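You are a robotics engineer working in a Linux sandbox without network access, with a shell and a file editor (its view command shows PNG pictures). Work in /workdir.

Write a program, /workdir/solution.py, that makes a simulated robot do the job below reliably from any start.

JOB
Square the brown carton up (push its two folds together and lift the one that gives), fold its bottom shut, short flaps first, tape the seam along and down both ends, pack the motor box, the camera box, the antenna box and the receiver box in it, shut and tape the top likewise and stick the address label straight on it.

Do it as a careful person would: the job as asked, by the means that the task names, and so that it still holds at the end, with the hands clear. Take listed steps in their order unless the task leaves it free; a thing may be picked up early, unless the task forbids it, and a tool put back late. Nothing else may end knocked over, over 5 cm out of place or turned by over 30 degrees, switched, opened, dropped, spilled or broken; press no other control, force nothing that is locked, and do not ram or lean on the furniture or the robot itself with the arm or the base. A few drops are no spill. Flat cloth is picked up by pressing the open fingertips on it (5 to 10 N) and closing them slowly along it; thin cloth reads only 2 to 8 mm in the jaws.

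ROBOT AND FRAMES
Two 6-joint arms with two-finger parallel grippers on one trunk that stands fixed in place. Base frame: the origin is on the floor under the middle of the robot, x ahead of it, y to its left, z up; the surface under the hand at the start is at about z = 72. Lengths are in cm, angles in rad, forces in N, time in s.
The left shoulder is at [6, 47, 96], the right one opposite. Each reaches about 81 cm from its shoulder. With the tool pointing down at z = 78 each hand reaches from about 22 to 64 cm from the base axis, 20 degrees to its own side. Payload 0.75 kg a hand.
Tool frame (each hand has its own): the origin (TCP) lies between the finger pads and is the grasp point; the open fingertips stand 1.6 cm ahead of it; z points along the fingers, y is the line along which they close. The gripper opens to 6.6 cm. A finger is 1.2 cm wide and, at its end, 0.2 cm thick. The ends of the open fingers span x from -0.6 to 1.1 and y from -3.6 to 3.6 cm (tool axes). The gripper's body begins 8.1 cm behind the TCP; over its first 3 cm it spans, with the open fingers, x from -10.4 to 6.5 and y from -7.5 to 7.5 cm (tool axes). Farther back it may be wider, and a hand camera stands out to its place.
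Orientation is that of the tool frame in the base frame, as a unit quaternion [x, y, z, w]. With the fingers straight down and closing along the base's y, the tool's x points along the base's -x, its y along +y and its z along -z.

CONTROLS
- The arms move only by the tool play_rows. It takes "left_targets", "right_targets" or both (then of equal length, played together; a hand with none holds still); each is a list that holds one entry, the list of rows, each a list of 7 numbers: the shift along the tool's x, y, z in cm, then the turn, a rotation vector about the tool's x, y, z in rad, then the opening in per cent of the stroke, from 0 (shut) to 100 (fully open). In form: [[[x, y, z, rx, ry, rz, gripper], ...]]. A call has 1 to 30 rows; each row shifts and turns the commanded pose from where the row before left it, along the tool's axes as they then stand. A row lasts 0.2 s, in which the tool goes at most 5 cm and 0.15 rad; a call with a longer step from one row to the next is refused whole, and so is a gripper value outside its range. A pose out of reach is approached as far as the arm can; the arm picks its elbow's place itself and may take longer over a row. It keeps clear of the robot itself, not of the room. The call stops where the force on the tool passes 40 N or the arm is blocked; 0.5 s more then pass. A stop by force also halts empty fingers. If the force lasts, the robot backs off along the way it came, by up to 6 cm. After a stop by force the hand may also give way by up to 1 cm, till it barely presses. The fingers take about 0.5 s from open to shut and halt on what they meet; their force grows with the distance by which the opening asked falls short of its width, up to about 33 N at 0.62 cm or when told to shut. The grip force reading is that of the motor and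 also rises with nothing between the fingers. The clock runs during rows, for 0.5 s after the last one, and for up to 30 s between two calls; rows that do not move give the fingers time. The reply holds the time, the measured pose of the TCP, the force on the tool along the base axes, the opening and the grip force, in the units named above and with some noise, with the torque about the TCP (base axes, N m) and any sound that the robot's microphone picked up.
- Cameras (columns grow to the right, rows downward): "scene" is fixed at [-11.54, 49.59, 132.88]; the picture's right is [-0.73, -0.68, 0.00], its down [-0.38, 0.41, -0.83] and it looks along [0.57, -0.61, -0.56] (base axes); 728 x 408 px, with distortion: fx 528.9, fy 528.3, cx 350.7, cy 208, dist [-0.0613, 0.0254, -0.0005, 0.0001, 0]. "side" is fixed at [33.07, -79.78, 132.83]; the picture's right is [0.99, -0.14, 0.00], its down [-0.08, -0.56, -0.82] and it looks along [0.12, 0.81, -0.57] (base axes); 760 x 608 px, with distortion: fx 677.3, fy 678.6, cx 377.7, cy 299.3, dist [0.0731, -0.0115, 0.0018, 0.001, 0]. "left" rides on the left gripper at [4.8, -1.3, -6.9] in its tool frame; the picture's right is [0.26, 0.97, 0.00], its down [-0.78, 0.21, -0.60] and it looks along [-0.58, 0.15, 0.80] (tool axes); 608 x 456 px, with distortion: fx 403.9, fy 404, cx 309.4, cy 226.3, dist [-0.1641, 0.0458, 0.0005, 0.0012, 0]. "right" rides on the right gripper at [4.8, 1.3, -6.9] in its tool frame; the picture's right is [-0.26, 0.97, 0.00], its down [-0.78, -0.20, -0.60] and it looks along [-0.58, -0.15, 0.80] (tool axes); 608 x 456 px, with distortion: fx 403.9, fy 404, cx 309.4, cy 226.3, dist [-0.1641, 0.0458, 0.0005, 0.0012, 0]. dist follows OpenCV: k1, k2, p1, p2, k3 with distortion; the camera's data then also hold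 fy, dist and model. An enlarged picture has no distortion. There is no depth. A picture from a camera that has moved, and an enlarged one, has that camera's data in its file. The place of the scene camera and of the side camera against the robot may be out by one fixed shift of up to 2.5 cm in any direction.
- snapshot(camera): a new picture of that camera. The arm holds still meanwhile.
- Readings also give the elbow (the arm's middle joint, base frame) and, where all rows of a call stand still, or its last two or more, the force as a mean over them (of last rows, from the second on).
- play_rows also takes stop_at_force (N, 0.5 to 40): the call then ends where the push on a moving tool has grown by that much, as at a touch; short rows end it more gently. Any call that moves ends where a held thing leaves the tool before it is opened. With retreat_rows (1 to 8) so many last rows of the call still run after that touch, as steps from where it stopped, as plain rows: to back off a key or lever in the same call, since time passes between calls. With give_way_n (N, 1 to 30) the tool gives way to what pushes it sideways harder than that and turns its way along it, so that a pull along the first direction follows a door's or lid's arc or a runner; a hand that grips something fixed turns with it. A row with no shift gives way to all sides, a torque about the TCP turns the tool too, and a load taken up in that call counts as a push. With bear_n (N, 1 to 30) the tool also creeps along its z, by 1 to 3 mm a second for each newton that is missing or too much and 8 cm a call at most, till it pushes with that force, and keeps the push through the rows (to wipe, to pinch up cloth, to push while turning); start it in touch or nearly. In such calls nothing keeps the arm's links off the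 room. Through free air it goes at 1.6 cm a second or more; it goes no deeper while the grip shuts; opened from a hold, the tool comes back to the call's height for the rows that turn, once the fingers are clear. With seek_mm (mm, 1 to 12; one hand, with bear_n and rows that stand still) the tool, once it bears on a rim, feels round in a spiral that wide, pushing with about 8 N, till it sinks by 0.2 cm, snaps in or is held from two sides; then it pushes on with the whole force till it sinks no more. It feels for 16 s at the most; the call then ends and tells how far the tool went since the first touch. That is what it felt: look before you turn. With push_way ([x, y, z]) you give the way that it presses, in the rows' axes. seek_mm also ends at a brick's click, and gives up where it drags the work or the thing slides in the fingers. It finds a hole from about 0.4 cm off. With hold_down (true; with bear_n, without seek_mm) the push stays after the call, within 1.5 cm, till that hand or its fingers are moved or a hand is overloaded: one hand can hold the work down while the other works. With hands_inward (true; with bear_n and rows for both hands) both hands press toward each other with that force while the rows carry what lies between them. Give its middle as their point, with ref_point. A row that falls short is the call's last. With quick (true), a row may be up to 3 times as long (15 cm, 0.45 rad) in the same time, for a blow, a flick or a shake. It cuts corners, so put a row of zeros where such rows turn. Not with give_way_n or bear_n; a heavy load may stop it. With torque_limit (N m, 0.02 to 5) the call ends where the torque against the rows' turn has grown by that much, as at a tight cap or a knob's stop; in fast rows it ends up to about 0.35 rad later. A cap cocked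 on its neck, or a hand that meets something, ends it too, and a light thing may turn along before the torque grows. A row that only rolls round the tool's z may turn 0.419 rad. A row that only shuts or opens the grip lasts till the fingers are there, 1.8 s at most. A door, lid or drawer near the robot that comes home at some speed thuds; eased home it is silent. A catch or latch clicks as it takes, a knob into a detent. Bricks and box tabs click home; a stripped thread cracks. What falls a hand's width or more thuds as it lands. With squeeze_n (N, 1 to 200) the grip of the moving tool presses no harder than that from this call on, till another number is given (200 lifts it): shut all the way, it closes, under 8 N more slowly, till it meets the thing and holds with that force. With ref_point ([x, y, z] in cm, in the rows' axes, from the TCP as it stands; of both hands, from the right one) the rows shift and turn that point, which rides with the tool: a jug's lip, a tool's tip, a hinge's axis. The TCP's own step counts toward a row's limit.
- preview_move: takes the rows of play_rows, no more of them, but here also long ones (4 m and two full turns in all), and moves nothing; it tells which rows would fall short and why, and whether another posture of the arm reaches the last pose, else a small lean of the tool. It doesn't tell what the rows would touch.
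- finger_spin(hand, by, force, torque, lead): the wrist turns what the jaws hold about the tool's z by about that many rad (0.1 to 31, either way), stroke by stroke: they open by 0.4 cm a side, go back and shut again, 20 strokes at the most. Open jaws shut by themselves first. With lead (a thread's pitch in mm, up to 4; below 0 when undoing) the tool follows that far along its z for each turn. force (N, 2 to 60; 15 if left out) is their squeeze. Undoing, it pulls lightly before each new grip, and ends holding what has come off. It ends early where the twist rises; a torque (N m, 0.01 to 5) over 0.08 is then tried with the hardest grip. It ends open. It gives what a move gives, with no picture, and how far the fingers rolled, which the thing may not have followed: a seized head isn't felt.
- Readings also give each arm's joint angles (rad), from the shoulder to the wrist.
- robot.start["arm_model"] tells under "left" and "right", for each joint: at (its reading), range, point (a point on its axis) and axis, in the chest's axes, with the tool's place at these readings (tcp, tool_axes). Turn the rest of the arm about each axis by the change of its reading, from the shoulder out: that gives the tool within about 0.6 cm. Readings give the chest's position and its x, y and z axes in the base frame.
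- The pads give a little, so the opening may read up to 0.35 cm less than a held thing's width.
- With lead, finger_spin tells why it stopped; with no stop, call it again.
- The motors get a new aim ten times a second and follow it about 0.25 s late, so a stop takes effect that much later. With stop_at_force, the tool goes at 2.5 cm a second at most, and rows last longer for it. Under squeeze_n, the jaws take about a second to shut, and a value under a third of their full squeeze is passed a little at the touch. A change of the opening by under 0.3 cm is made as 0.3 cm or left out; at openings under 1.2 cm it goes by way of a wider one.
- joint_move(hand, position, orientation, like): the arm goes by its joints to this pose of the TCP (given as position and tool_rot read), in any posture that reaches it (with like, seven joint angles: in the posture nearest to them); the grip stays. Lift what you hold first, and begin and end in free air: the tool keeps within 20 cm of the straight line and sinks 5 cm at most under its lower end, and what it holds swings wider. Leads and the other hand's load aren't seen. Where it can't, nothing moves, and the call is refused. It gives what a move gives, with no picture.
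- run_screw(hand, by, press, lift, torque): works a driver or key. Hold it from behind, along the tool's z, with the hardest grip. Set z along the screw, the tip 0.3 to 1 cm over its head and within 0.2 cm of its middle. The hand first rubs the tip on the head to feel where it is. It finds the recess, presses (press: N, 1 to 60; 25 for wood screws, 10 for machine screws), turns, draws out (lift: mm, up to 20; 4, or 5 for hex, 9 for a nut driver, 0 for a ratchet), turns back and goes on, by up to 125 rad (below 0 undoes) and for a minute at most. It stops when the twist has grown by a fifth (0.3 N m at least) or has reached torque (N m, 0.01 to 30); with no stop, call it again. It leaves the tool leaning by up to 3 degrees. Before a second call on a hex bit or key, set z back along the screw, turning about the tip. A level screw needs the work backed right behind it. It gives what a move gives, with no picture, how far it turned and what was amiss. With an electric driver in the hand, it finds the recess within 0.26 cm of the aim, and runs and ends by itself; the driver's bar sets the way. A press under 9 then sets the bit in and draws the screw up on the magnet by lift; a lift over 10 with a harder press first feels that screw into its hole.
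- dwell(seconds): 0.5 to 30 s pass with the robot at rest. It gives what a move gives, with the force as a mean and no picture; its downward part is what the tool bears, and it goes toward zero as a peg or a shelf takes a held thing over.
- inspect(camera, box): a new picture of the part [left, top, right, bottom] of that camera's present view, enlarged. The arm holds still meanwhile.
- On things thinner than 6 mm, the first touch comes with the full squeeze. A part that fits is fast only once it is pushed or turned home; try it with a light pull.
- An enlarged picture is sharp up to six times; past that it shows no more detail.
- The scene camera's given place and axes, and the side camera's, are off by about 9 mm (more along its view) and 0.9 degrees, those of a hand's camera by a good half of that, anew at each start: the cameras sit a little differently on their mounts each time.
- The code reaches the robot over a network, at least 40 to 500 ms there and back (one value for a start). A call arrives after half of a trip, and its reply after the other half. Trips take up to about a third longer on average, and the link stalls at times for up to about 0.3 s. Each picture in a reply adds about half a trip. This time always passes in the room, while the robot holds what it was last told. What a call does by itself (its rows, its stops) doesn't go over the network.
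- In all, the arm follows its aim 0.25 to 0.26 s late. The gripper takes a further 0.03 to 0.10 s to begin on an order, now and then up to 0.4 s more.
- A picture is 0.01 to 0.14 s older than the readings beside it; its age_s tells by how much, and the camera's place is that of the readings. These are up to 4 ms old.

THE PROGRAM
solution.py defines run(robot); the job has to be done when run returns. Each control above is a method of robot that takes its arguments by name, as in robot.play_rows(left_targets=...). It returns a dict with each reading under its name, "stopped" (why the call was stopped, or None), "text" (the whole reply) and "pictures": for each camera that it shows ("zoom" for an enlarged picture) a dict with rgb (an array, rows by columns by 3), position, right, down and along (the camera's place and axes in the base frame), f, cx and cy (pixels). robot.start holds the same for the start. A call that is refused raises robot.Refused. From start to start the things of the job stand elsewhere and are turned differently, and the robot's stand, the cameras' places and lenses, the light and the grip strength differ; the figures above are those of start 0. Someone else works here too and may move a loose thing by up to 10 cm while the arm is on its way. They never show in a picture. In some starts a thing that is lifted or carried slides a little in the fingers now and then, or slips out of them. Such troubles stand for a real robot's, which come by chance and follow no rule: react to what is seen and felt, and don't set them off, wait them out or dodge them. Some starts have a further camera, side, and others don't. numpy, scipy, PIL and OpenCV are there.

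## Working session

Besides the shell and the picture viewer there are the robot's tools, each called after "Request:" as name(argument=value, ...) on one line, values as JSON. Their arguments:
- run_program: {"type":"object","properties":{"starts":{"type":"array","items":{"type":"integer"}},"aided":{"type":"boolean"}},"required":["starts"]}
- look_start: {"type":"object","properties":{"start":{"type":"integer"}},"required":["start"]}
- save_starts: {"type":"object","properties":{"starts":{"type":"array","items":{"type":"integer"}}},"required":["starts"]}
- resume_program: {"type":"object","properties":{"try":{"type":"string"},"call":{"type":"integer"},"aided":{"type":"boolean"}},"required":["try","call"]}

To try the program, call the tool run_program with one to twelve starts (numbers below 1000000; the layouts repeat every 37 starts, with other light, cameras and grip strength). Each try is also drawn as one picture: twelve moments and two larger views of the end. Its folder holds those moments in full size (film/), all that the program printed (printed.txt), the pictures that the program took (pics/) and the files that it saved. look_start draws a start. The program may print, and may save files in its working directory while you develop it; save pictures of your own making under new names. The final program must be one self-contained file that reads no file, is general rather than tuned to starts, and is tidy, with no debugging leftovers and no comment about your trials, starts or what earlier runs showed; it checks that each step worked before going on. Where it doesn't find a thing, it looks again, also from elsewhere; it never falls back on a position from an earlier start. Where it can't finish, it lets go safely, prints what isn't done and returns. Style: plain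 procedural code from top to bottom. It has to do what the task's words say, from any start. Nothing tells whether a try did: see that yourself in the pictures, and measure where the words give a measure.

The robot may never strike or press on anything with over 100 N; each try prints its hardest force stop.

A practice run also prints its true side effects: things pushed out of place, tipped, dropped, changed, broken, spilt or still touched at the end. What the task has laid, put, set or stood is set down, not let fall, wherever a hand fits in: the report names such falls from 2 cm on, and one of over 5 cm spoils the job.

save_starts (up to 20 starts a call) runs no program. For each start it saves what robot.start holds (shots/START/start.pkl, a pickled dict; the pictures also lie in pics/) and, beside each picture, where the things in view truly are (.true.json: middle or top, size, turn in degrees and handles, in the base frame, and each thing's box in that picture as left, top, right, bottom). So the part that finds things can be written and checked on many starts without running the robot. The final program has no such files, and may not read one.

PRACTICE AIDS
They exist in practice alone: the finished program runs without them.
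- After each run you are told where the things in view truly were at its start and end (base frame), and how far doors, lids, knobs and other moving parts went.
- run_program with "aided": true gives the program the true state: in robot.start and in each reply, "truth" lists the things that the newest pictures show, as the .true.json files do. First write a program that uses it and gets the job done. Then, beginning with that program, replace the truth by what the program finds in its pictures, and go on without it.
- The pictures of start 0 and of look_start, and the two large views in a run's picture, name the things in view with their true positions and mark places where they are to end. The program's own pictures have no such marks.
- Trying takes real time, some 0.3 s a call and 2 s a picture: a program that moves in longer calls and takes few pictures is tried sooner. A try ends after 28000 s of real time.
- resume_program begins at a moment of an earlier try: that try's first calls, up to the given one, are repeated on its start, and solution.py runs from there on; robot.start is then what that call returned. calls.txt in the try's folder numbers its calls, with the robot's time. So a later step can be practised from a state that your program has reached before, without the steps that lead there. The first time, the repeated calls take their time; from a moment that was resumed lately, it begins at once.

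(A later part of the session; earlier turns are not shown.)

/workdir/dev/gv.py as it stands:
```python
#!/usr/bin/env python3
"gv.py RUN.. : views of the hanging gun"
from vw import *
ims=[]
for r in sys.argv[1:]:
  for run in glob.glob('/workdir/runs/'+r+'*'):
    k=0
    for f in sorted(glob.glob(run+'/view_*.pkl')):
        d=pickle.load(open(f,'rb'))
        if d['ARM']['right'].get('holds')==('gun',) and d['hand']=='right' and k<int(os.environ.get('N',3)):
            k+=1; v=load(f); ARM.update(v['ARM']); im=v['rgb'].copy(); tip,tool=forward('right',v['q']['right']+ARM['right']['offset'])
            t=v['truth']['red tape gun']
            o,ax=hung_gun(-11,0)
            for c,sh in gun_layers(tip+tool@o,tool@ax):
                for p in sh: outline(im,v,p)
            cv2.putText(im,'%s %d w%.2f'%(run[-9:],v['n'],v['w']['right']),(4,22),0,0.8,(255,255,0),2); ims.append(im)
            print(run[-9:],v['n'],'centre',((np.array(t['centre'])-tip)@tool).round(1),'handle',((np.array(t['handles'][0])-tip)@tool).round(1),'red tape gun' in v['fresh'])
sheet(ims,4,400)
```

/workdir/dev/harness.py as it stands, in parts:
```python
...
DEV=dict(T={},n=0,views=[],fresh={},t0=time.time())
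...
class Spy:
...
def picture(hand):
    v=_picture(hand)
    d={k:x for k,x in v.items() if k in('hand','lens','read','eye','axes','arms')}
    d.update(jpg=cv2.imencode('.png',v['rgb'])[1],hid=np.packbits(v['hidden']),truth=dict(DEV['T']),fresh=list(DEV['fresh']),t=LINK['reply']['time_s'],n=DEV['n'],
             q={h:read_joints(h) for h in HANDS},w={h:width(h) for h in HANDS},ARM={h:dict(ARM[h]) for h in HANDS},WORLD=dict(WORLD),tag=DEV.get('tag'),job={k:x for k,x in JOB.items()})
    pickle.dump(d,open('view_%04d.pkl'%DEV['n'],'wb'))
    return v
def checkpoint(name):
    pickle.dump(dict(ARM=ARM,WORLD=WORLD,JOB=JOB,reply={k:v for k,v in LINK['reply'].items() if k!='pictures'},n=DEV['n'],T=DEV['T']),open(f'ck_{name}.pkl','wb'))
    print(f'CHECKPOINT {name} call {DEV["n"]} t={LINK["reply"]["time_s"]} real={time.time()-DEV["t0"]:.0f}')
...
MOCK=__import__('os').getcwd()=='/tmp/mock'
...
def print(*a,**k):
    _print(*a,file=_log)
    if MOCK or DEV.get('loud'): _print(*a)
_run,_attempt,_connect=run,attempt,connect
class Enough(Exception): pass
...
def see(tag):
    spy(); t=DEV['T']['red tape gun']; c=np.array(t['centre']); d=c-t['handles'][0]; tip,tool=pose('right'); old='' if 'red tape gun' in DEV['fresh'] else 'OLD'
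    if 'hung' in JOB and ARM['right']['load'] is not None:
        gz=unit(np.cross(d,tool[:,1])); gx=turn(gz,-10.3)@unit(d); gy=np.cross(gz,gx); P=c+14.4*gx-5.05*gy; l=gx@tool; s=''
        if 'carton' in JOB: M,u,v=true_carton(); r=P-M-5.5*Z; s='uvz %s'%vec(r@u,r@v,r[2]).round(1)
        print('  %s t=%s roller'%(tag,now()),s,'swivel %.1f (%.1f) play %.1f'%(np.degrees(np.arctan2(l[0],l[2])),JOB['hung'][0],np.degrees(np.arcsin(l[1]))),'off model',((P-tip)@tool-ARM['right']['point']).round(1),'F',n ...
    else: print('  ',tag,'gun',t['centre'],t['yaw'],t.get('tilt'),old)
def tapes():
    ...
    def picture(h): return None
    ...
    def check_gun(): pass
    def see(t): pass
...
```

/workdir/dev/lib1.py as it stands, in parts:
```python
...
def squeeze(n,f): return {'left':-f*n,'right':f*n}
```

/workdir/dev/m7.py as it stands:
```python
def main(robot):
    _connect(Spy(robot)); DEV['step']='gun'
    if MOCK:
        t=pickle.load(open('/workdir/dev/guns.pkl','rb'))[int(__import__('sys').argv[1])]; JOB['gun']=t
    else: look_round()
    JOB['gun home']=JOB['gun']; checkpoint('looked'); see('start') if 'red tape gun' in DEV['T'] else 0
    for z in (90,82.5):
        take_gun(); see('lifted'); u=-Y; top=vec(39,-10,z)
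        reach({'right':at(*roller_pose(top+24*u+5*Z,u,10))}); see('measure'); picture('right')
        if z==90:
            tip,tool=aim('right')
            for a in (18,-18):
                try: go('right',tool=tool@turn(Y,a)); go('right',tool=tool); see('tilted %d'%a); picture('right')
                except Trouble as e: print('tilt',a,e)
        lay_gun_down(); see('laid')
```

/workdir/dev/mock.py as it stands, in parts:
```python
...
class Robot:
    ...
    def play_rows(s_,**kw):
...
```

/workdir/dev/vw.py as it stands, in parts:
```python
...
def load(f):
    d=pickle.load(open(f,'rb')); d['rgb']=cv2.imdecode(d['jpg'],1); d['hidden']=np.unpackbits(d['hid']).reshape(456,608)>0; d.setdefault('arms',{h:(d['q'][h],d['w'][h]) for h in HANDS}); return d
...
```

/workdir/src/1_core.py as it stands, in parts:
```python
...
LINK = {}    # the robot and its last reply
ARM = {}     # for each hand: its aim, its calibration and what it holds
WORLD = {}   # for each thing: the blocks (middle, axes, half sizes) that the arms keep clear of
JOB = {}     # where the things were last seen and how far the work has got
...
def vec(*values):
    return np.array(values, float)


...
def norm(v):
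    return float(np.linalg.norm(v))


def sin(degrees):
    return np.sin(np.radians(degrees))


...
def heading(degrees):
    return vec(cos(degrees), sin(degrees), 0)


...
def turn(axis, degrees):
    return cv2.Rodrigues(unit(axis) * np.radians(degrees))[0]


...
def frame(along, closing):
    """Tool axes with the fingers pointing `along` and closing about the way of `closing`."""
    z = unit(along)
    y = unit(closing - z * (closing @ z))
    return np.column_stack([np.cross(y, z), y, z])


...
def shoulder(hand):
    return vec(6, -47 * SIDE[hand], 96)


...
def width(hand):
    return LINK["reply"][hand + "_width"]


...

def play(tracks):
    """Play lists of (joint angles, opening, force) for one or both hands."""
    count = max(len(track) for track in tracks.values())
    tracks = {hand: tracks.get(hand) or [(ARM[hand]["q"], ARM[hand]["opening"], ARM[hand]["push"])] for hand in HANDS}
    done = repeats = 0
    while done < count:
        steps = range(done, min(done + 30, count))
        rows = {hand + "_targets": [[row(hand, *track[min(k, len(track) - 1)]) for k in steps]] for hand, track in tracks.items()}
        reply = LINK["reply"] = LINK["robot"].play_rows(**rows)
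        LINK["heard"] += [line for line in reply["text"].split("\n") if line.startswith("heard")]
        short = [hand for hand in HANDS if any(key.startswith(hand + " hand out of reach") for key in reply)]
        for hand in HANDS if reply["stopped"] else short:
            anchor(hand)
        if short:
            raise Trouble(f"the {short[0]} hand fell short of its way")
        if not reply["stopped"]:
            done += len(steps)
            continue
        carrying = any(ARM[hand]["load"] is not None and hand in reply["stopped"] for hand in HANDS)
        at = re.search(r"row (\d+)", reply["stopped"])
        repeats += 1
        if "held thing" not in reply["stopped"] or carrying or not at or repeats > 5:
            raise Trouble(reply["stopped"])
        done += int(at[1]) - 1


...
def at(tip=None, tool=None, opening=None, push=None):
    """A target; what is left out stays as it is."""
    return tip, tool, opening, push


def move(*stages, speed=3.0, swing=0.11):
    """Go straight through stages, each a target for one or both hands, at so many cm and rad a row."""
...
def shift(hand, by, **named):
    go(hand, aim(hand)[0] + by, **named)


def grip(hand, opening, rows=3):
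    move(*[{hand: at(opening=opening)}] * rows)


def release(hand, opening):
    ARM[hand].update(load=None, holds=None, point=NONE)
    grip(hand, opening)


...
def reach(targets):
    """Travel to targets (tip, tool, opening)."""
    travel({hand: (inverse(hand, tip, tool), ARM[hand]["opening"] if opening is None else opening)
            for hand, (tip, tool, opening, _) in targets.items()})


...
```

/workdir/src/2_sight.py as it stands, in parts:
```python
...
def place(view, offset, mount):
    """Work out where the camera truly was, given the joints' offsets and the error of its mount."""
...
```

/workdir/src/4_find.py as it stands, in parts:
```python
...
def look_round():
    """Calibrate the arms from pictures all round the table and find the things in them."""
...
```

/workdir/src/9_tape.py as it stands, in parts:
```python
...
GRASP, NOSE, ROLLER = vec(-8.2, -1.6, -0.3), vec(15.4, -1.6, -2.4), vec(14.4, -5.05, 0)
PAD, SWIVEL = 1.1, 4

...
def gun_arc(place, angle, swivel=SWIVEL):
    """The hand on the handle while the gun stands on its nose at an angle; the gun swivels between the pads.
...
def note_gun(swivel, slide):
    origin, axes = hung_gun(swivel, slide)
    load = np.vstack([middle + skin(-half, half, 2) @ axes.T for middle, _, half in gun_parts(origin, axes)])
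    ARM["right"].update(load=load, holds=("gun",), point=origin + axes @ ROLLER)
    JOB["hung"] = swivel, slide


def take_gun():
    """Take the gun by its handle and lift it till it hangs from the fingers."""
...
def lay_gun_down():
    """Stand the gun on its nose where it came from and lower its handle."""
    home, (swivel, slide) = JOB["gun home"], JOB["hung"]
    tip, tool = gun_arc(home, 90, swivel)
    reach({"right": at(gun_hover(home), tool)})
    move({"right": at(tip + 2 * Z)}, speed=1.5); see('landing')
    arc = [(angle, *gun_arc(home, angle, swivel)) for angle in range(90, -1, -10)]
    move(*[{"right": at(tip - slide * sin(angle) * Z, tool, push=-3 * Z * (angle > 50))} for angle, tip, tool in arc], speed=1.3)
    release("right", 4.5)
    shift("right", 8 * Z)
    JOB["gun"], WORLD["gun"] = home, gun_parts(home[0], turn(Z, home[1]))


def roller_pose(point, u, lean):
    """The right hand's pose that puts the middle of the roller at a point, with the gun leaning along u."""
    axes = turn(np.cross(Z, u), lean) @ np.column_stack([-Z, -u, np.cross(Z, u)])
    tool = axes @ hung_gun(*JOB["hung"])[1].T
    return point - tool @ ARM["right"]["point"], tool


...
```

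```bash
cd /workdir && for s in 0 1 2 3 5 6; do echo == $s; grep -v "err\|CHECK" runs/106_start$s/log.txt | cut -c1-130; done; cat dev/vw.py dev/ld.py; N=2 dev/gv.py 106 >/dev/null
```

```text
== 0
   start gun [49.9, -50.3, 74.9] -6.0 0 OLD
  stood t=76.5 roller  swivel -37.5 (4.0) play -0.6 off model [-15.7  -1.   -3.4] F [-22.   2.  -9.] w 2.16 
  lifted t=78.5 roller  swivel -37.3 (4.0) play -0.4 off model [-15.7  -0.9  -3.4] F [24. -2. -1.] w 2.16 
  measure t=81.1 roller  swivel -36.7 (4.0) play -0.9 off model [-15.7  -0.8  -3.4] F [15.  4.  4.] w 2.16 
tilt 18 a straight move leaves the arm's reach
  tilted -18 t=83.8 roller  swivel -17.4 (4.0) play -0.6 off model [-8.8 -0.7  0. ] F [-10.  -2. -15.] w 2.16 
  landing t=87.8 roller  swivel -11.5 (4.0) play -0.3 off model [-6.3 -0.9  0.9] F [-23.   2. -10.] w 2.16 
   laid gun [50.0, -50.0, 74.9] -6.0 0 
  stood t=116.1 roller  swivel -38.6 (4.0) play -0.0 off model [-16.1  -0.8  -3.6] F [-21.   2. -10.] w 2.16 
  lifted t=118.0 roller  swivel -37.4 (4.0) play -0.8 off model [-15.7  -1.1  -3.3] F [25. -2.  0.] w 2.16 
  measure t=120.4 roller  swivel -36.8 (4.0) play -0.6 off model [-15.7  -0.7  -3.3] F [13.  3.  3.] w 2.16 
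  landing t=124.2 roller  swivel -33.6 (4.0) play -0.7 off model [-14.5  -1.   -2.4] F [-21.   2.  -9.] w 2.16 
   laid gun [50.2, -49.9, 74.9] -6.0 0 
== 1
   start gun [48.9, -47.8, 74.9] 5.0 0 OLD
     59.9 find_gun gun NOT FOUND q=0.83
  stood t=79.5 roller  swivel -46.7 (4.0) play -0.6 off model [-19.    0.3  -5.9] F [-21.   1.  -8.] w 2.18 
  lifted t=81.7 roller  swivel -45.0 (4.0) play -1.1 off model [-18.4   0.2  -5.5] F [24. -2.  1.] w 2.18 
  measure t=84.3 roller  swivel -44.6 (4.0) play -0.2 off model [-18.1   0.6  -5. ] F [15.  4.  5.] w 2.18 
tilt 18 a straight move leaves the arm's reach
  tilted -18 t=87.5 roller  swivel -23.7 (4.0) play -0.2 off model [-11.1   0.5  -0.5] F [-12.  -2. -16.] w 2.18 
  landing t=91.8 roller  swivel -23.4 (4.0) play -0.7 off model [-11.2   0.4  -0.7] F [-22.   1. -10.] w 2.18 
   laid gun [49.3, -47.5, 74.9] 4.0 0 
  stood t=119.5 roller  swivel -47.2 (4.0) play -0.5 off model [-19.1   0.4  -6. ] F [-22.   1.  -9.] w 2.18 
  lifted t=121.7 roller  swivel -45.0 (4.0) play -0.2 off model [-18.5   0.6  -5.3] F [25. -3.  2.] w 2.18 
  measure t=124.0 roller  swivel -44.6 (4.0) play -0.9 off model [-18.1   0.3  -5. ] F [14.  3.  3.] w 2.18 
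  landing t=128.0 roller  swivel -43.0 (4.0) play -0.9 off model [-17.9   0.3  -4.8] F [-23.   1. -11.] w 2.18 
   laid gun [49.4, -47.6, 74.9] 5.0 0 
== 2
   start gun [43.9, -52.8, 74.9] 5.0 0 OLD
  stood t=72.9 roller  swivel -46.5 (4.0) play 0.4 off model [-18.8   0.8  -5.6] F [-21.   3.  -9.] w 2.18 
  lifted t=75.3 roller  swivel -44.3 (4.0) play -0.2 off model [-18.1   0.5  -5.1] F [26. -4. -0.] w 2.18 
  measure t=78.2 roller  swivel -44.7 (4.0) play -0.3 off model [-18.    0.4  -5.1] F [16.  3.  6.] w 2.18 
tilt 18 a straight move leaves the arm's reach
  tilted -18 t=81.7 roller  swivel -23.8 (4.0) play -0.4 off model [-10.9   0.3  -0.6] F [-12.  -3. -16.] w 2.18 
  landing t=86.2 roller  swivel -24.1 (4.0) play -0.1 off model [-11.4   0.6  -0.6] F [-23.   3.  -9.] w 2.18 
   laid gun [43.8, -52.6, 74.9] 5.0 0 
  stood t=116.5 roller  swivel -44.2 (4.0) play 0.3 off model [-18.6   0.7  -5.4] F [-23.   3. -10.] w 2.18 
  lifted t=118.7 roller  swivel -42.5 (4.0) play 0.3 off model [-18.1   0.7  -4.9] F [23. -2. -2.] w 2.18 
  measure t=121.4 roller  swivel -42.0 (4.0) play -0.7 off model [-17.6   0.2  -4.7] F [15.  3.  3.] w 2.18 
  landing t=125.9 roller  swivel -40.2 (4.0) play -0.2 off model [-17.4   0.5  -4.3] F [-26.   3. -11.] w 2.18 
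   laid gun [43.9, -52.6, 74.9] 5.0 0 
== 3
   start gun [41.8, -54.5, 74.9] 19.0 0 OLD
  stood t=67.1 roller  swivel -25.8 (4.0) play 0.5 off model [-13.2   0.6  -0.8] F [-19.   1.  -8.] w 2.18 
  lifted t=69.1 roller  swivel -25.3 (4.0) play 0.2 off model [-13.    0.5  -0.7] F [23. -2. -2.] w 2.18 
  measure t=71.6 roller  swivel -23.2 (4.0) play 0.6 off model [-12.1   0.6  -0.4] F [14.  4.  4.] w 2.18 
tilt 18 a straight move leaves the arm's reach
  tilted -18 t=74.4 roller  swivel -4.3 (4.0) play -0.3 off model [-4.7  0.4  1.3] F [-10.  -1. -14.] w 2.18 
  landing t=78.3 roller  swivel -4.3 (4.0) play 0.0 off model [-5.   0.5  1.4] F [-19.   0.  -7.] w 2.18 
   laid gun [41.9, -54.0, 74.9] 19.0 0 
  stood t=106.3 roller  swivel -25.5 (4.0) play 0.2 off model [-13.1   0.5  -1. ] F [-18.   1.  -8.] w 2.18 
  lifted t=108.3 roller  swivel -25.4 (4.0) play 1.0 off model [-13.1   0.8  -0.9] F [24. -2. -1.] w 2.18 
  measure t=110.8 roller  swivel -23.9 (4.0) play 0.3 off model [-12.2   0.5  -0.7] F [14.  4.  2.] w 2.18 
  landing t=114.6 roller  swivel -21.9 (4.0) play 0.8 off model [-11.9   0.8  -0.3] F [-18.   2.  -8.] w 2.18 
   laid gun [41.6, -54.1, 74.9] 19.0 0 
== 5
   start gun [48.4, -60.9, 74.9] -13.0 0 OLD
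  stood t=84.7 roller  swivel -26.7 (4.0) play 0.2 off model [-12.2   0.2  -0.9] F [-22.   8. -10.] w 2.17 
  lifted t=87.3 roller  swivel -26.5 (4.0) play -0.3 off model [-12.  -0.  -1.] F [ 25. -10.  -0.] w 2.17 
  measure t=91.0 roller  swivel -25.7 (4.0) play -0.6 off model [-11.7  -0.   -0.8] F [16.  4.  6.] w 2.17 
tilt 18 a straight move leaves the arm's reach
  tilted -18 t=95.3 roller  swivel -6.0 (4.0) play -0.1 off model [-4.2  0.1  1.3] F [-12.  -2. -16.] w 2.17 
  landing t=101.1 roller  swivel -6.5 (4.0) play -0.3 off model [-4.3  0.1  1.3] F [-22.   8.  -9.] w 2.17 
   laid gun [48.9, -60.5, 74.9] -12.0 0 
  stood t=134.0 roller  swivel -26.5 (4.0) play -0.1 off model [-12.    0.2  -0.9] F [-21.   7.  -9.] w 2.17 
  lifted t=136.7 roller  swivel -26.3 (4.0) play -0.1 off model [-11.9   0.1  -0.9] F [23. -8. -1.] w 2.17 
  measure t=140.2 roller  swivel -25.6 (4.0) play -0.5 off model [-11.7  -0.   -0.7] F [16.  3.  3.] w 2.17 
  landing t=145.9 roller  swivel -23.0 (4.0) play 0.3 off model [-10.7   0.2  -0.4] F [-22.   7.  -9.] w 2.17 
   laid gun [49.0, -60.7, 74.9] -12.0 0 
== 6
   start gun [48.0, -43.2, 74.9] 6.0 0 OLD
  stood t=71.7 roller  swivel -25.9 (4.0) play 0.3 off model [-12.5   0.1  -0.8] F [-22.  -2.  -8.] w 2.17 
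  lifted t=73.7 roller  swivel -26.2 (4.0) play 0.4 off model [-12.6   0.1  -0.9] F [26.  2. -0.] w 2.17 
  measure t=76.0 roller  swivel -26.0 (4.0) play -0.2 off model [-12.6  -0.1  -1.1] F [16.  5.  6.] w 2.17 
tilt 18 a straight move leaves the arm's reach
  tilted -18 t=78.8 roller  swivel -6.6 (4.0) play 0.1 off model [-5.2 -0.1  1.1] F [-10.  -3. -15.] w 2.17 
  landing t=82.4 roller  swivel -6.7 (4.0) play 0.5 off model [-5.1  0.2  1.4] F [-21.  -2.  -9.] w 2.17 
   laid gun [48.0, -42.8, 74.9] 7.0 0 
  stood t=109.6 roller  swivel -29.6 (4.0) play 0.3 off model [-13.6   0.1  -1.7] F [-22.  -2. -10.] w 2.17 
  lifted t=111.6 roller  swivel -29.5 (4.0) play 0.5 off model [-13.5   0.1  -1.6] F [25.  2. -1.] w 2.17 
  measure t=113.6 roller  swivel -27.7 (4.0) play 0.0 off model [-13.   -0.   -1.5] F [14.  3.  2.] w 2.18 
  landing t=117.3 roller  swivel -25.7 (4.0) play 0.4 off model [-12.2   0.1  -0.9] F [-23.  -2.  -9.] w 2.17 
   laid gun [48.0, -42.8, 74.9] 7.0 0 
from ld import *
import os
def load(f):
    d=pickle.load(open(f,'rb')); d['rgb']=cv2.imdecode(d['jpg'],1); d['hidden']=np.unpackbits(d['hid']).reshape(456,608)>0; d.setdefault('arms',{h:(d['q'][h],d['w'][h]) for h in HANDS}); return d
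def start_of(run): return int(run.rstrip('/').split('start')[-1])
def surveyed(run,redo=False):
    run='/workdir/runs/'+run; V=[load(f) for f in sorted(glob.glob(run+'/view_*.pkl'))][:16]
    c=pickle.load(open(run+'/ck_survey.pkl','rb')); ARM.update(c['ARM']); LINK['reply']=c['reply']; WORLD.clear()
    if redo or not os.path.exists(run+'/cal.pkl'):
        P=calibrate(V); pickle.dump((P,{h:(ARM[h]['offset'],ARM[h]['mount'],ARM[h]['white']) for h in HANDS}),open(run+'/cal.pkl','wb'))
    P,cal=pickle.load(open(run+'/cal.pkl','rb'))
    for h in HANDS: ARM[h]['offset'],ARM[h]['mount'],ARM[h]['white']=cal[h]
    for v in V: place(v,*cal[v['hand']][:2]); hide_arms(v,14)
    T=dict(c['T']); T.update({k:v for k,v in things(start_of(run)%37).items() if k not in T})
    return V,P,T
def tblock(t): return block(t['centre'],turn(Z,t['yaw']),t['size'])
def outline(im,v,pts,col=(0,255,0)):
    if ((pts-v['eye'])@v['axes'][:,2]).min()<1: return
    cv2.polylines(im,[cv2.convexHull(np.round(project(v,pts)*8).astype(np.int32))],True,col,1,cv2.LINE_AA,3)
def sheet(ims,n,w=480,f='/workdir/v/a.jpg'):
    ims=[cv2.resize(i,(w,int(w*ims[0].shape[0]/ims[0].shape[1])),interpolation=cv2.INTER_AREA) for i in ims]; ims+=[ims[0]*0]*(-len(ims)%n)
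    cv2.imwrite(f,np.vstack([np.hstack(ims[i:i+n]) for i in range(0,len(ims),n)])[...,::-1],[cv2.IMWRITE_JPEG_QUALITY,90])
RUNS=[os.path.basename(os.path.dirname(f)) for f in sorted(glob.glob('/workdir/runs/*/ck_survey.pkl'))]
"load the sources as one namespace: from ld import *"
import glob,pickle,json,sys,time
for _f in sorted(glob.glob('/workdir/src/[0-9]*.py')): exec(compile(open(_f).read(),_f,'exec'),globals())
np.set_printoptions(precision=2,suppress=True,linewidth=200)
def things(s):
    T={}
    for f in sorted(glob.glob(f'/workdir/shots/{s}/pics/*.true.json')):
        for t in json.load(open(f))['things']: T[t['name']]=t
    return T
class Still:
    def __init__(s,r): s.start=r
    def snapshot(s,camera): return s.start
def plates(c):
    out=[]
    for f in carton_faces(c):
        a,b=f[1]-f[0],f[3]-f[0]; ax=np.column_stack([unit(a),unit(b),unit(np.cross(a,b))]); out.append(block(f.mean(0),ax,(norm(a),norm(b),0.36)))
    return out
PN=['Nw','Nf','Nu','Rw','Rf','Ru','Fw','Ff','Fu','Lw','Lf','Lu']; BN=['f-','f+','rail','lens','D405','wrist','arm','load']
def touch(hand,tip,tool,opening,c,skip=1.5):
    ARM.setdefault(hand,dict(load=None)); q=inverse(hand,tip,tool)
    if q is None: return 'None'
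    best=[]
    for n,part in zip(BN,body(hand,q,opening)):
        if n[0]=='f': part=part[(tip-part)@tool[:,2]>skip]
        best+=[(distance(part,p).min(),n,m) for p,m in zip(plates(c),PN)]
    f=min(b for b in best if b[1][0]=='f'); r=min(b for b in best if b[1][0]!='f')
    return 'e%.2f q6 %.1f %s/%s %.1f %s/%s %.1f'%(ease(hand,q),q[5],f[1],f[2],f[0],r[1],r[2],r[0])
def report(tag,stage,c,skip=1.5):
    qs={h:inverse(h,*stage[h][:2]) for h in stage}
    t=[touch(h,*stage[h][:2],stage[h][2] or 0,c,skip) for h in stage]
    print(tag,' | '.join(t),'| apart %.1f'%apart(qs,{h:stage[h][2] or 0 for h in HANDS}) if len(qs)==2 and all(q is not None for q in qs.values()) else '')
def CART(x=39.5,y=-10,yaw=-90,**k): return {**dict(x=x,y=y,yaw=yaw,lying=False,shear=90,**UNFOLDED),**k}bash: dev/gv.py: Permission denied
```

View /workdir/v/a.jpg

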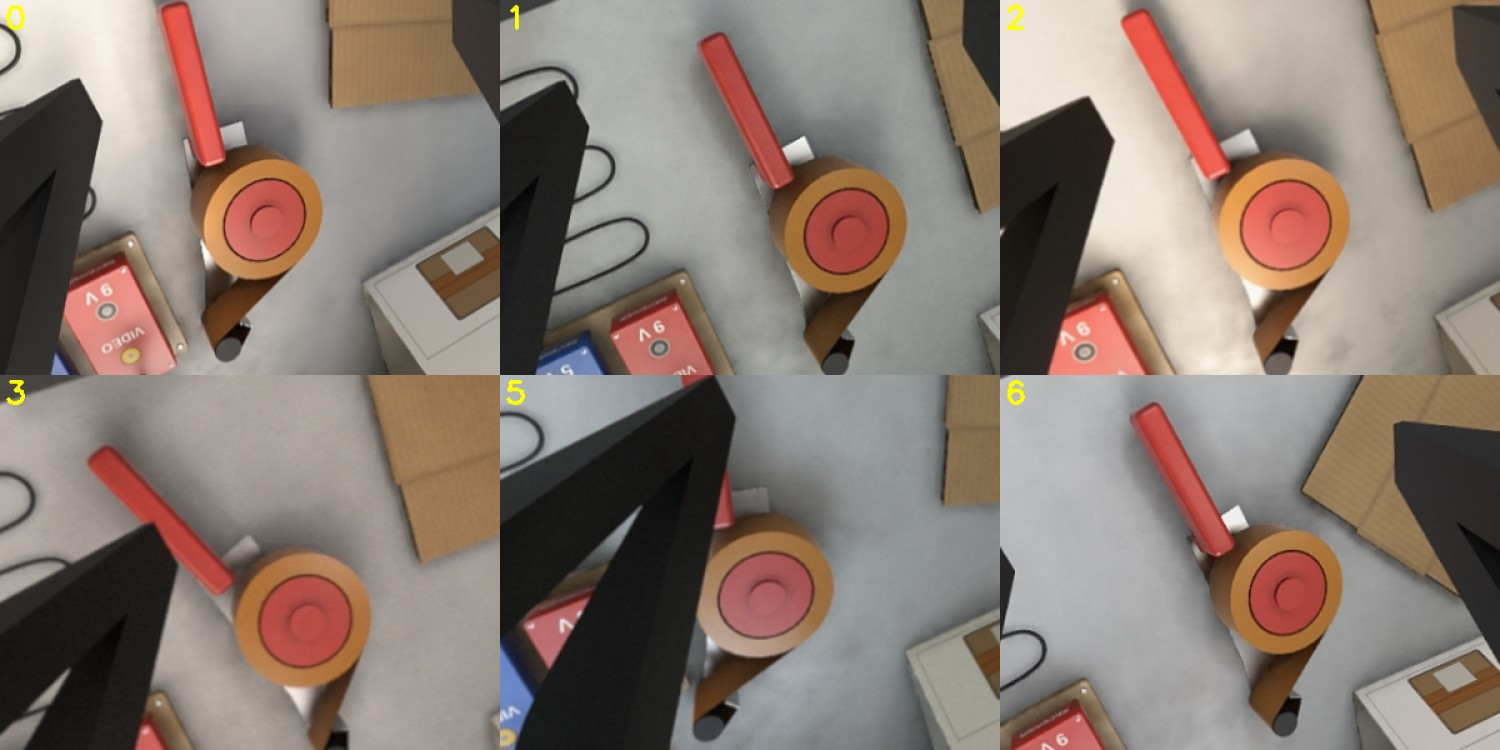

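```bash
cd /workdir && sed -n 1,75p bak/src_0640/9_tape.py; grep -h "hung\|lifted\|stood" runs/105_start*/log.txt | cut -c1-150 | head -30; chmod +x dev/*.py; N=2 dev/gv.py 106 >/dev/null
```

```text
# ---------------------------------------------------------------- taping

GRASP, NOSE, ROLLER = vec(-6.8, -1.6, -0.5), vec(15.4, -1.6, -2.4), vec(14.4, -5.05, 0)
PAD = 1.1


def locate_gun():
    middle = JOB["gun"][0]
    return locate("tape gun", lambda views, radius: find_gun(views, middle, radius), ["right"], middle, 36)


def gun_arc(place, angle, share=1.0):
    """The hand on the handle while the gun stands on its nose at an angle; the gun swivels between the pads."""
    origin, axes = place[0], turn(Z, place[1])
    tool = axes @ turn(Y, -np.interp(angle, (0, 80), (0, 35))) @ frame(-Z, Y)
    return origin + axes @ (NOSE + share * turn(Y, angle) @ (GRASP - NOSE)), tool


def hung_gun(swivel, slide):
    """The gun's origin and axes in the tool's axes; at a swivel of 0 it is in line with the fingers."""
    axes = turn(Y, swivel) @ np.column_stack([Z, Y, -X])
    return vec(0.2, 0, -PAD) - axes @ (GRASP + vec(slide, 0, PAD)), axes


def note_gun(swivel, slide):
    origin, axes = hung_gun(swivel, slide)
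    load = np.vstack([middle + skin(-half, half, 2) @ axes.T for middle, _, half in gun_parts(origin, axes)])
    ARM["right"].update(load=load, holds=("gun",), point=origin + axes @ ROLLER)
    JOB["hung"] = swivel, slide


def take_gun():
    """Take the gun by its handle and lift it till it hangs from the fingers."""
    views = locate_gun()
    tip, tool = gun_arc(JOB["gun"], 0)
    reach({"right": at(tip + 7 * Z, tool, 4.5)})
    seen = JOB["gun"][0]
    if not find_gun(views + [picture("right")], seen, 3) or norm(JOB["gun"][0] - seen) > 2:
        raise Trouble("the tape gun is no longer where it was")
    tip, tool = gun_arc(JOB["gun"], 0)
    go("right", tip + 3.5 * Z, tool)
    settle("right")
    go("right", tip, speed=1.2)
    grip("right", 0, 4)
    check_gun()
    note_gun(-11, 0)
    WORLD.pop("gun", None)
    move(*[{"right": at(*gun_arc(JOB["gun"], angle))} for angle in range(10, 81, 10)], speed=1.5)
    tip, tool = aim("right")
    go("right", tip + 6 * Z - 8 * heading(JOB["gun"][1]), speed=1.5)
    go("right", tool=frame(-Z, tool[:, 1]))
    check_gun()


def measure_gun():
    """See by its roll of tape how the gun hangs between the fingers."""
    check_gun()
    ARM["right"]["load"] = None
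    view, (tip, tool) = picture("right"), pose("right")
    view["hidden"] |= cv2.resize(cv2.dilate((tint(view, "red") > 0).astype(np.uint8), np.ones((3, 3), np.uint8)), view["hidden"].shape[::-1]) > 0

    def model(swivel, slide):
        origin, axes = hung_gun(swivel, slide)
        return gun_layers(tip + tool @ origin, tool @ axes)[1:]

    hung, quality = fit([view], model, [(-12, 0), (0, 0)], (3, 0.5))
    print('   hung', hung, quality)
    note_gun(hung[0] if quality > 0.5 else -11, 0)
    if quality <= 0.5:
        raise Trouble("the tape gun does not hang as it should")


def check_gun():
    if not 1.5 < width("right") < 3:
        raise Trouble("the right hand does not hold the tape gun")
   hung [-12.43  -0.08] 0.8644488532806804
   hung [-9.94  1.83] 0.489931393193413
   hung [-10.5   0.5] 0.5399348497772624
   hung [-8.75  0.09] 0.6776698481300057
   hung [-9.68 -0.25] 0.8085232916561554
   hung [33.62  4.06] 0.3401772589238523
   hung [10.36 -4.29] 0.3162931654188368
   hung [-11.7   -0.96] 0.5488535422775798
   hung [67.91  4.36] 0.5431730888087072
   hung [-20.59   0.21] 0.7694572242936601
   hung [-16.3    0.03] 0.793609946727509
   hung [-62.87   5.87] 0.6968053237406571
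   hung [-30.39   3.65] 0.6319614641853932
   hung [-20.74   2.7 ] 0.7428852932849398
   hung [-40.97   4.61] 0.7171238104823063
   hung [-91.35   8.06] 0.6395608757096711
   hung [-91.47   8.07] 0.6399827208467256
   hung [-88.18   8.29] 0.6175986364428439
   hung [-91.12   8.08] 0.6633105246774301
```

View /workdir/v/a.jpg

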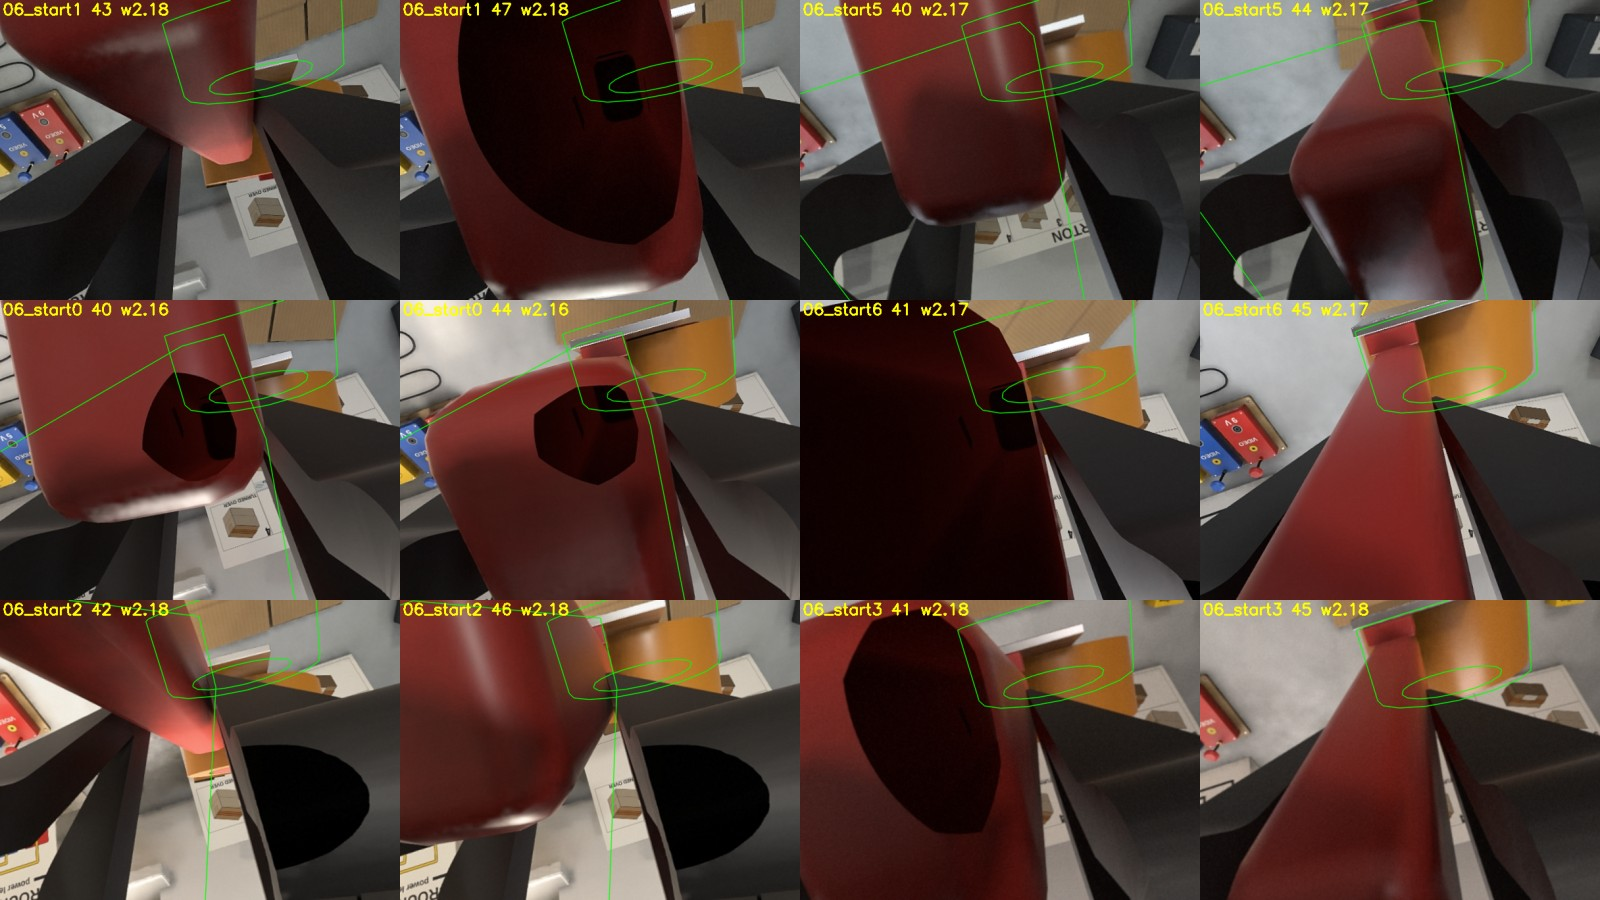

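```bash
cd /workdir && for s in 0 1 2 3 5 6; do ls runs/106_start$s | head -0; grep -n "grasp_force\|grip" runs/106_start$s/calls.txt | head -2; done; sed -n 30,45p runs/106_start0/calls.txt | cut -c1-260; cat dev/mock.py
```

```text
30 66.7 s play_rows
31 67.5 s play_rows
32 68.7 s play_rows
33 70.3 s play_rows
34 76.5 s play_rows
35 76.6 s snapshot
36 78.5 s play_rows
37 78.6 s snapshot
38 81.1 s play_rows
39 81.2 s snapshot
40 81.3 s snapshot
41 82.6 s play_rows
42 83.8 s play_rows
43 83.9 s snapshot
44 84.0 s snapshot
45 86.6 s play_rows
#!/usr/bin/env python3
"kinematic dry run of solution.py: mock.py START [ck.pkl]"
import sys,os,runpy,pickle,json,glob,copy,numpy as np
from scipy.spatial.transform import Rotation as Rot
sys.path.insert(0,'/workdir/dev'); import lib1 as L
s=sys.argv[1]; os.makedirs('/tmp/mock',exist_ok=True); os.chdir('/tmp/mock')
class Refused(Exception): pass
class Robot:
    Refused=Refused
    def __init__(s_):
        s_.start=pickle.load(open(f'/workdir/shots/{s}/start.pkl','rb'))
        s_.r={k:v for k,v in s_.start.items() if k not in('pictures','truth')}; s_.r['pictures']={}; s_.r['text']=''; s_.n=0
        if len(sys.argv)>2: s_.r=pickle.load(open('/workdir/runs/'+sys.argv[2],'rb'))['reply']; s_.r.pop('truth',0); s_.start={**s_.start,**s_.r,'pictures':s_.start['pictures']}
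        s_.P={h:L.read_pose(h,s_.r) for h in L.HANDS}
    def play_rows(s_,**kw):
        r=s_.r=copy.deepcopy(s_.r); s_.n+=1; r['stopped']=None
        for h in L.HANDS:
            rows=kw.get(h+'_targets')
            if not rows: continue
            p,R=s_.P[h]; q=L.joints(h,r); assert len(rows[0])<=30
            for x in rows[0]:
                x=np.array(x); assert np.linalg.norm(x[:3])<=5 and np.linalg.norm(x[3:6])<=0.15,x
                p=p+R@x[:3]; R=R@Rot.from_rotvec(x[3:6]).as_matrix(); q2=L.ik(h,p,R,q)
                if q2 is None: print('MOCK: out of reach',h,p); continue
                if np.abs(q2-q).max()>0.45: print('MOCK: joint jump',h,q,q2)
                q=q2
            s_.P[h]=(p,R); r[h+'_position']=list(p); r[h+'_tool_rot']=list(Rot.from_matrix(R).as_quat()); r[h+'_joint angles']=list(np.insert(q,2,0)); r[h+'_width']=x[6]*.066
            n=len(rows[0])
        r['time_s']=round(r['time_s']+0.2*n+0.7,1); return r
    def snapshot(s_,camera): return dict(text='',stopped=None,pictures={camera:s_.start['pictures'].get(camera)})
    def dwell(s_,seconds): return s_.r
R=Robot(); runpy.run_path('/workdir/solution.py')['run'](R); print('MOCK OK',R.n,'calls',R.r['time_s'],'s')
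```

```bash
cd /workdir && python3 - <<'E'
import re
p='src/1_core.py'; s=open(p).read()
s=s.replace('''def play(tracks):
    """Play lists''','''def play(tracks, **options):
    """Play lists''').replace('play_rows(**rows)','play_rows(**rows, **options)')
s=s.replace('''def release(hand, opening):''','''def squeeze(hand, force):
    """Shut a hand, and from now on grip with no more than a force."""
    play({hand: [(ARM[hand]["q"], 0, ARM[hand]["push"])] * 6}, squeeze_n=force)


def release(hand, opening):''')
open(p,'w').write(s)
p='src/9_tape.py'; s=open(p).read()
a=s.index('def gun_arc'); b=s.index('def hung_gun')
s=s[:a]+'''def gun_arc(place, angle, tilt):
    """The hand on the handle, with the fingers tilted toward the gun's nose, while the gun stands on that at an angle.

    While it is still low, a gun that lies far away slides to where the arm can stand it upright.
    """
    axes = turn(Z, place[1])
    nose = place[0] + axes @ NOSE
    nose = nose - axes[:, 0] * min(angle / 28, 1) * max(0, norm((nose - shoulder("right"))[:2]) - 53)
    return nose + axes @ turn(Y, angle) @ (GRASP - NOSE), axes @ turn(Y, -tilt) @ frame(-Z, Y)


'''+s[b:]
s=s.replace('gun_arc(JOB["gun"], 0)','gun_arc(JOB["gun"], 0, 0)').replace("PAD, SWIVEL = 1.1, 4","PAD, SWIVEL = 1.1, -3")
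s=s.replace('''"""Take the gun by its handle and lift it till it hangs from the fingers."""''','''"""Take the gun by its handle and lift it in a light grip, so that it swivels till it hangs from the fingers."""''')
a=s.index('    grip("right", 0, 4)'); b=s.index('def measure_gun')
s=s[:a]+'''    squeeze("right", DEV['sq'])
    check_gun(); see('gripped')
    note_gun(SWIVEL, 0)
    WORLD.pop("gun", None)
    move(*[{"right": at(*gun_arc(JOB["gun"], angle, angle / 12))} for angle in range(10, 91, 10)], speed=1.5)
    shift("right", 0.8 * Z)
    see('stood')
    squeeze("right", 200)
    shift("right", 4 * Z - 3 * heading(JOB["gun"][1]), speed=1.5)
    check_gun()


'''+s[b:]
a=s.index('    tip, tool = gun_arc(home, 90'); b=s.index('    release("right", 4.5)')
s=s[:a]+'''    arc = [gun_arc(home, angle, (20 + swivel) * angle / 70) for angle in range(70, -1, -10)]
    arc = [(tip - slide * sin(angle) * Z, tool) for angle, (tip, tool) in zip(range(70, -1, -10), arc)]
    reach({"right": at(arc[0][0] + 6 * Z, arc[0][1])})
    move(*[{"right": at(*target)} for target in arc], speed=1.3)
'''+s[b:]
open(p,'w').write(s)
p='dev/harness.py'; s=open(p).read()
s=s.replace("""'w',width('right'),old)
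    else""","""'w',width('right'),'grip',LINK['reply']['right_grasp_force'],old)
    else""")
open(p,'w').write(s)
open('dev/m7.py','w').write('''def main(robot):
    _connect(Spy(robot)); DEV['step']='gun'
    if MOCK:
        t=pickle.load(open('/workdir/dev/guns.pkl','rb'))[int(__import__('sys').argv[1])]; JOB['gun']=t
    else: look_round()
    JOB['gun home']=JOB['gun']; checkpoint('looked'); see('start') if 'red tape gun' in DEV['T'] else 0
    for z,sq in ((90,7),(82.5,4)):
        DEV['sq']=sq; take_gun(); see('lifted'); u=-Y; top=vec(39,-10,z)
        reach({'right':at(*roller_pose(top+24*u+5*Z,u,10))}); see('measure'); picture('right')
        lay_gun_down(); see('laid')
''')
E
dev/mk dev/m7.py; for i in 0 1 2 3 4 5; do python3 dev/mock.py $i 2>&1 | tail -3 | tr '\n' ' '; echo; done; python3 -c "
import pickle;print(pickle.load(open('dev/guns.pkl','rb')))"
```

```text
07:39:41
CHECKPOINT looked call 0 t=0.0 real=0 END gun t 76.4 calls 32 real 1 MOCK OK 32 calls 76.4 s 
CHECKPOINT looked call 0 t=0.0 real=0 END gun t 68.2 calls 30 real 0 MOCK OK 30 calls 68.2 s 
CHECKPOINT looked call 0 t=0.0 real=0 END gun t 68.2 calls 30 real 0 MOCK OK 30 calls 68.2 s 
CHECKPOINT looked call 0 t=0.0 real=0 END gun t 67.2 calls 30 real 1 MOCK OK 30 calls 67.2 s 
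CHECKPOINT looked call 0 t=0.0 real=0 END gun t 72.0 calls 30 real 1 MOCK OK 30 calls 72.0 s 
CHECKPOINT looked call 0 t=0.0 real=0 END gun t 67.2 calls 30 real 0 MOCK OK 30 calls 67.2 s 
{0: (array([ 57. , -66. ,  74.9]), -15), 1: (array([ 57. , -43. ,  74.9]), 19), 2: (array([ 41.8, -54.5,  74.9]), 19), 3: (array([ 44. , -43. ,  74.9]), -15), 4: (array([ 44. , -66. ,  74.9]), -20), 5: (array([ 50. , -50. ,  74.9]), 0)}
```

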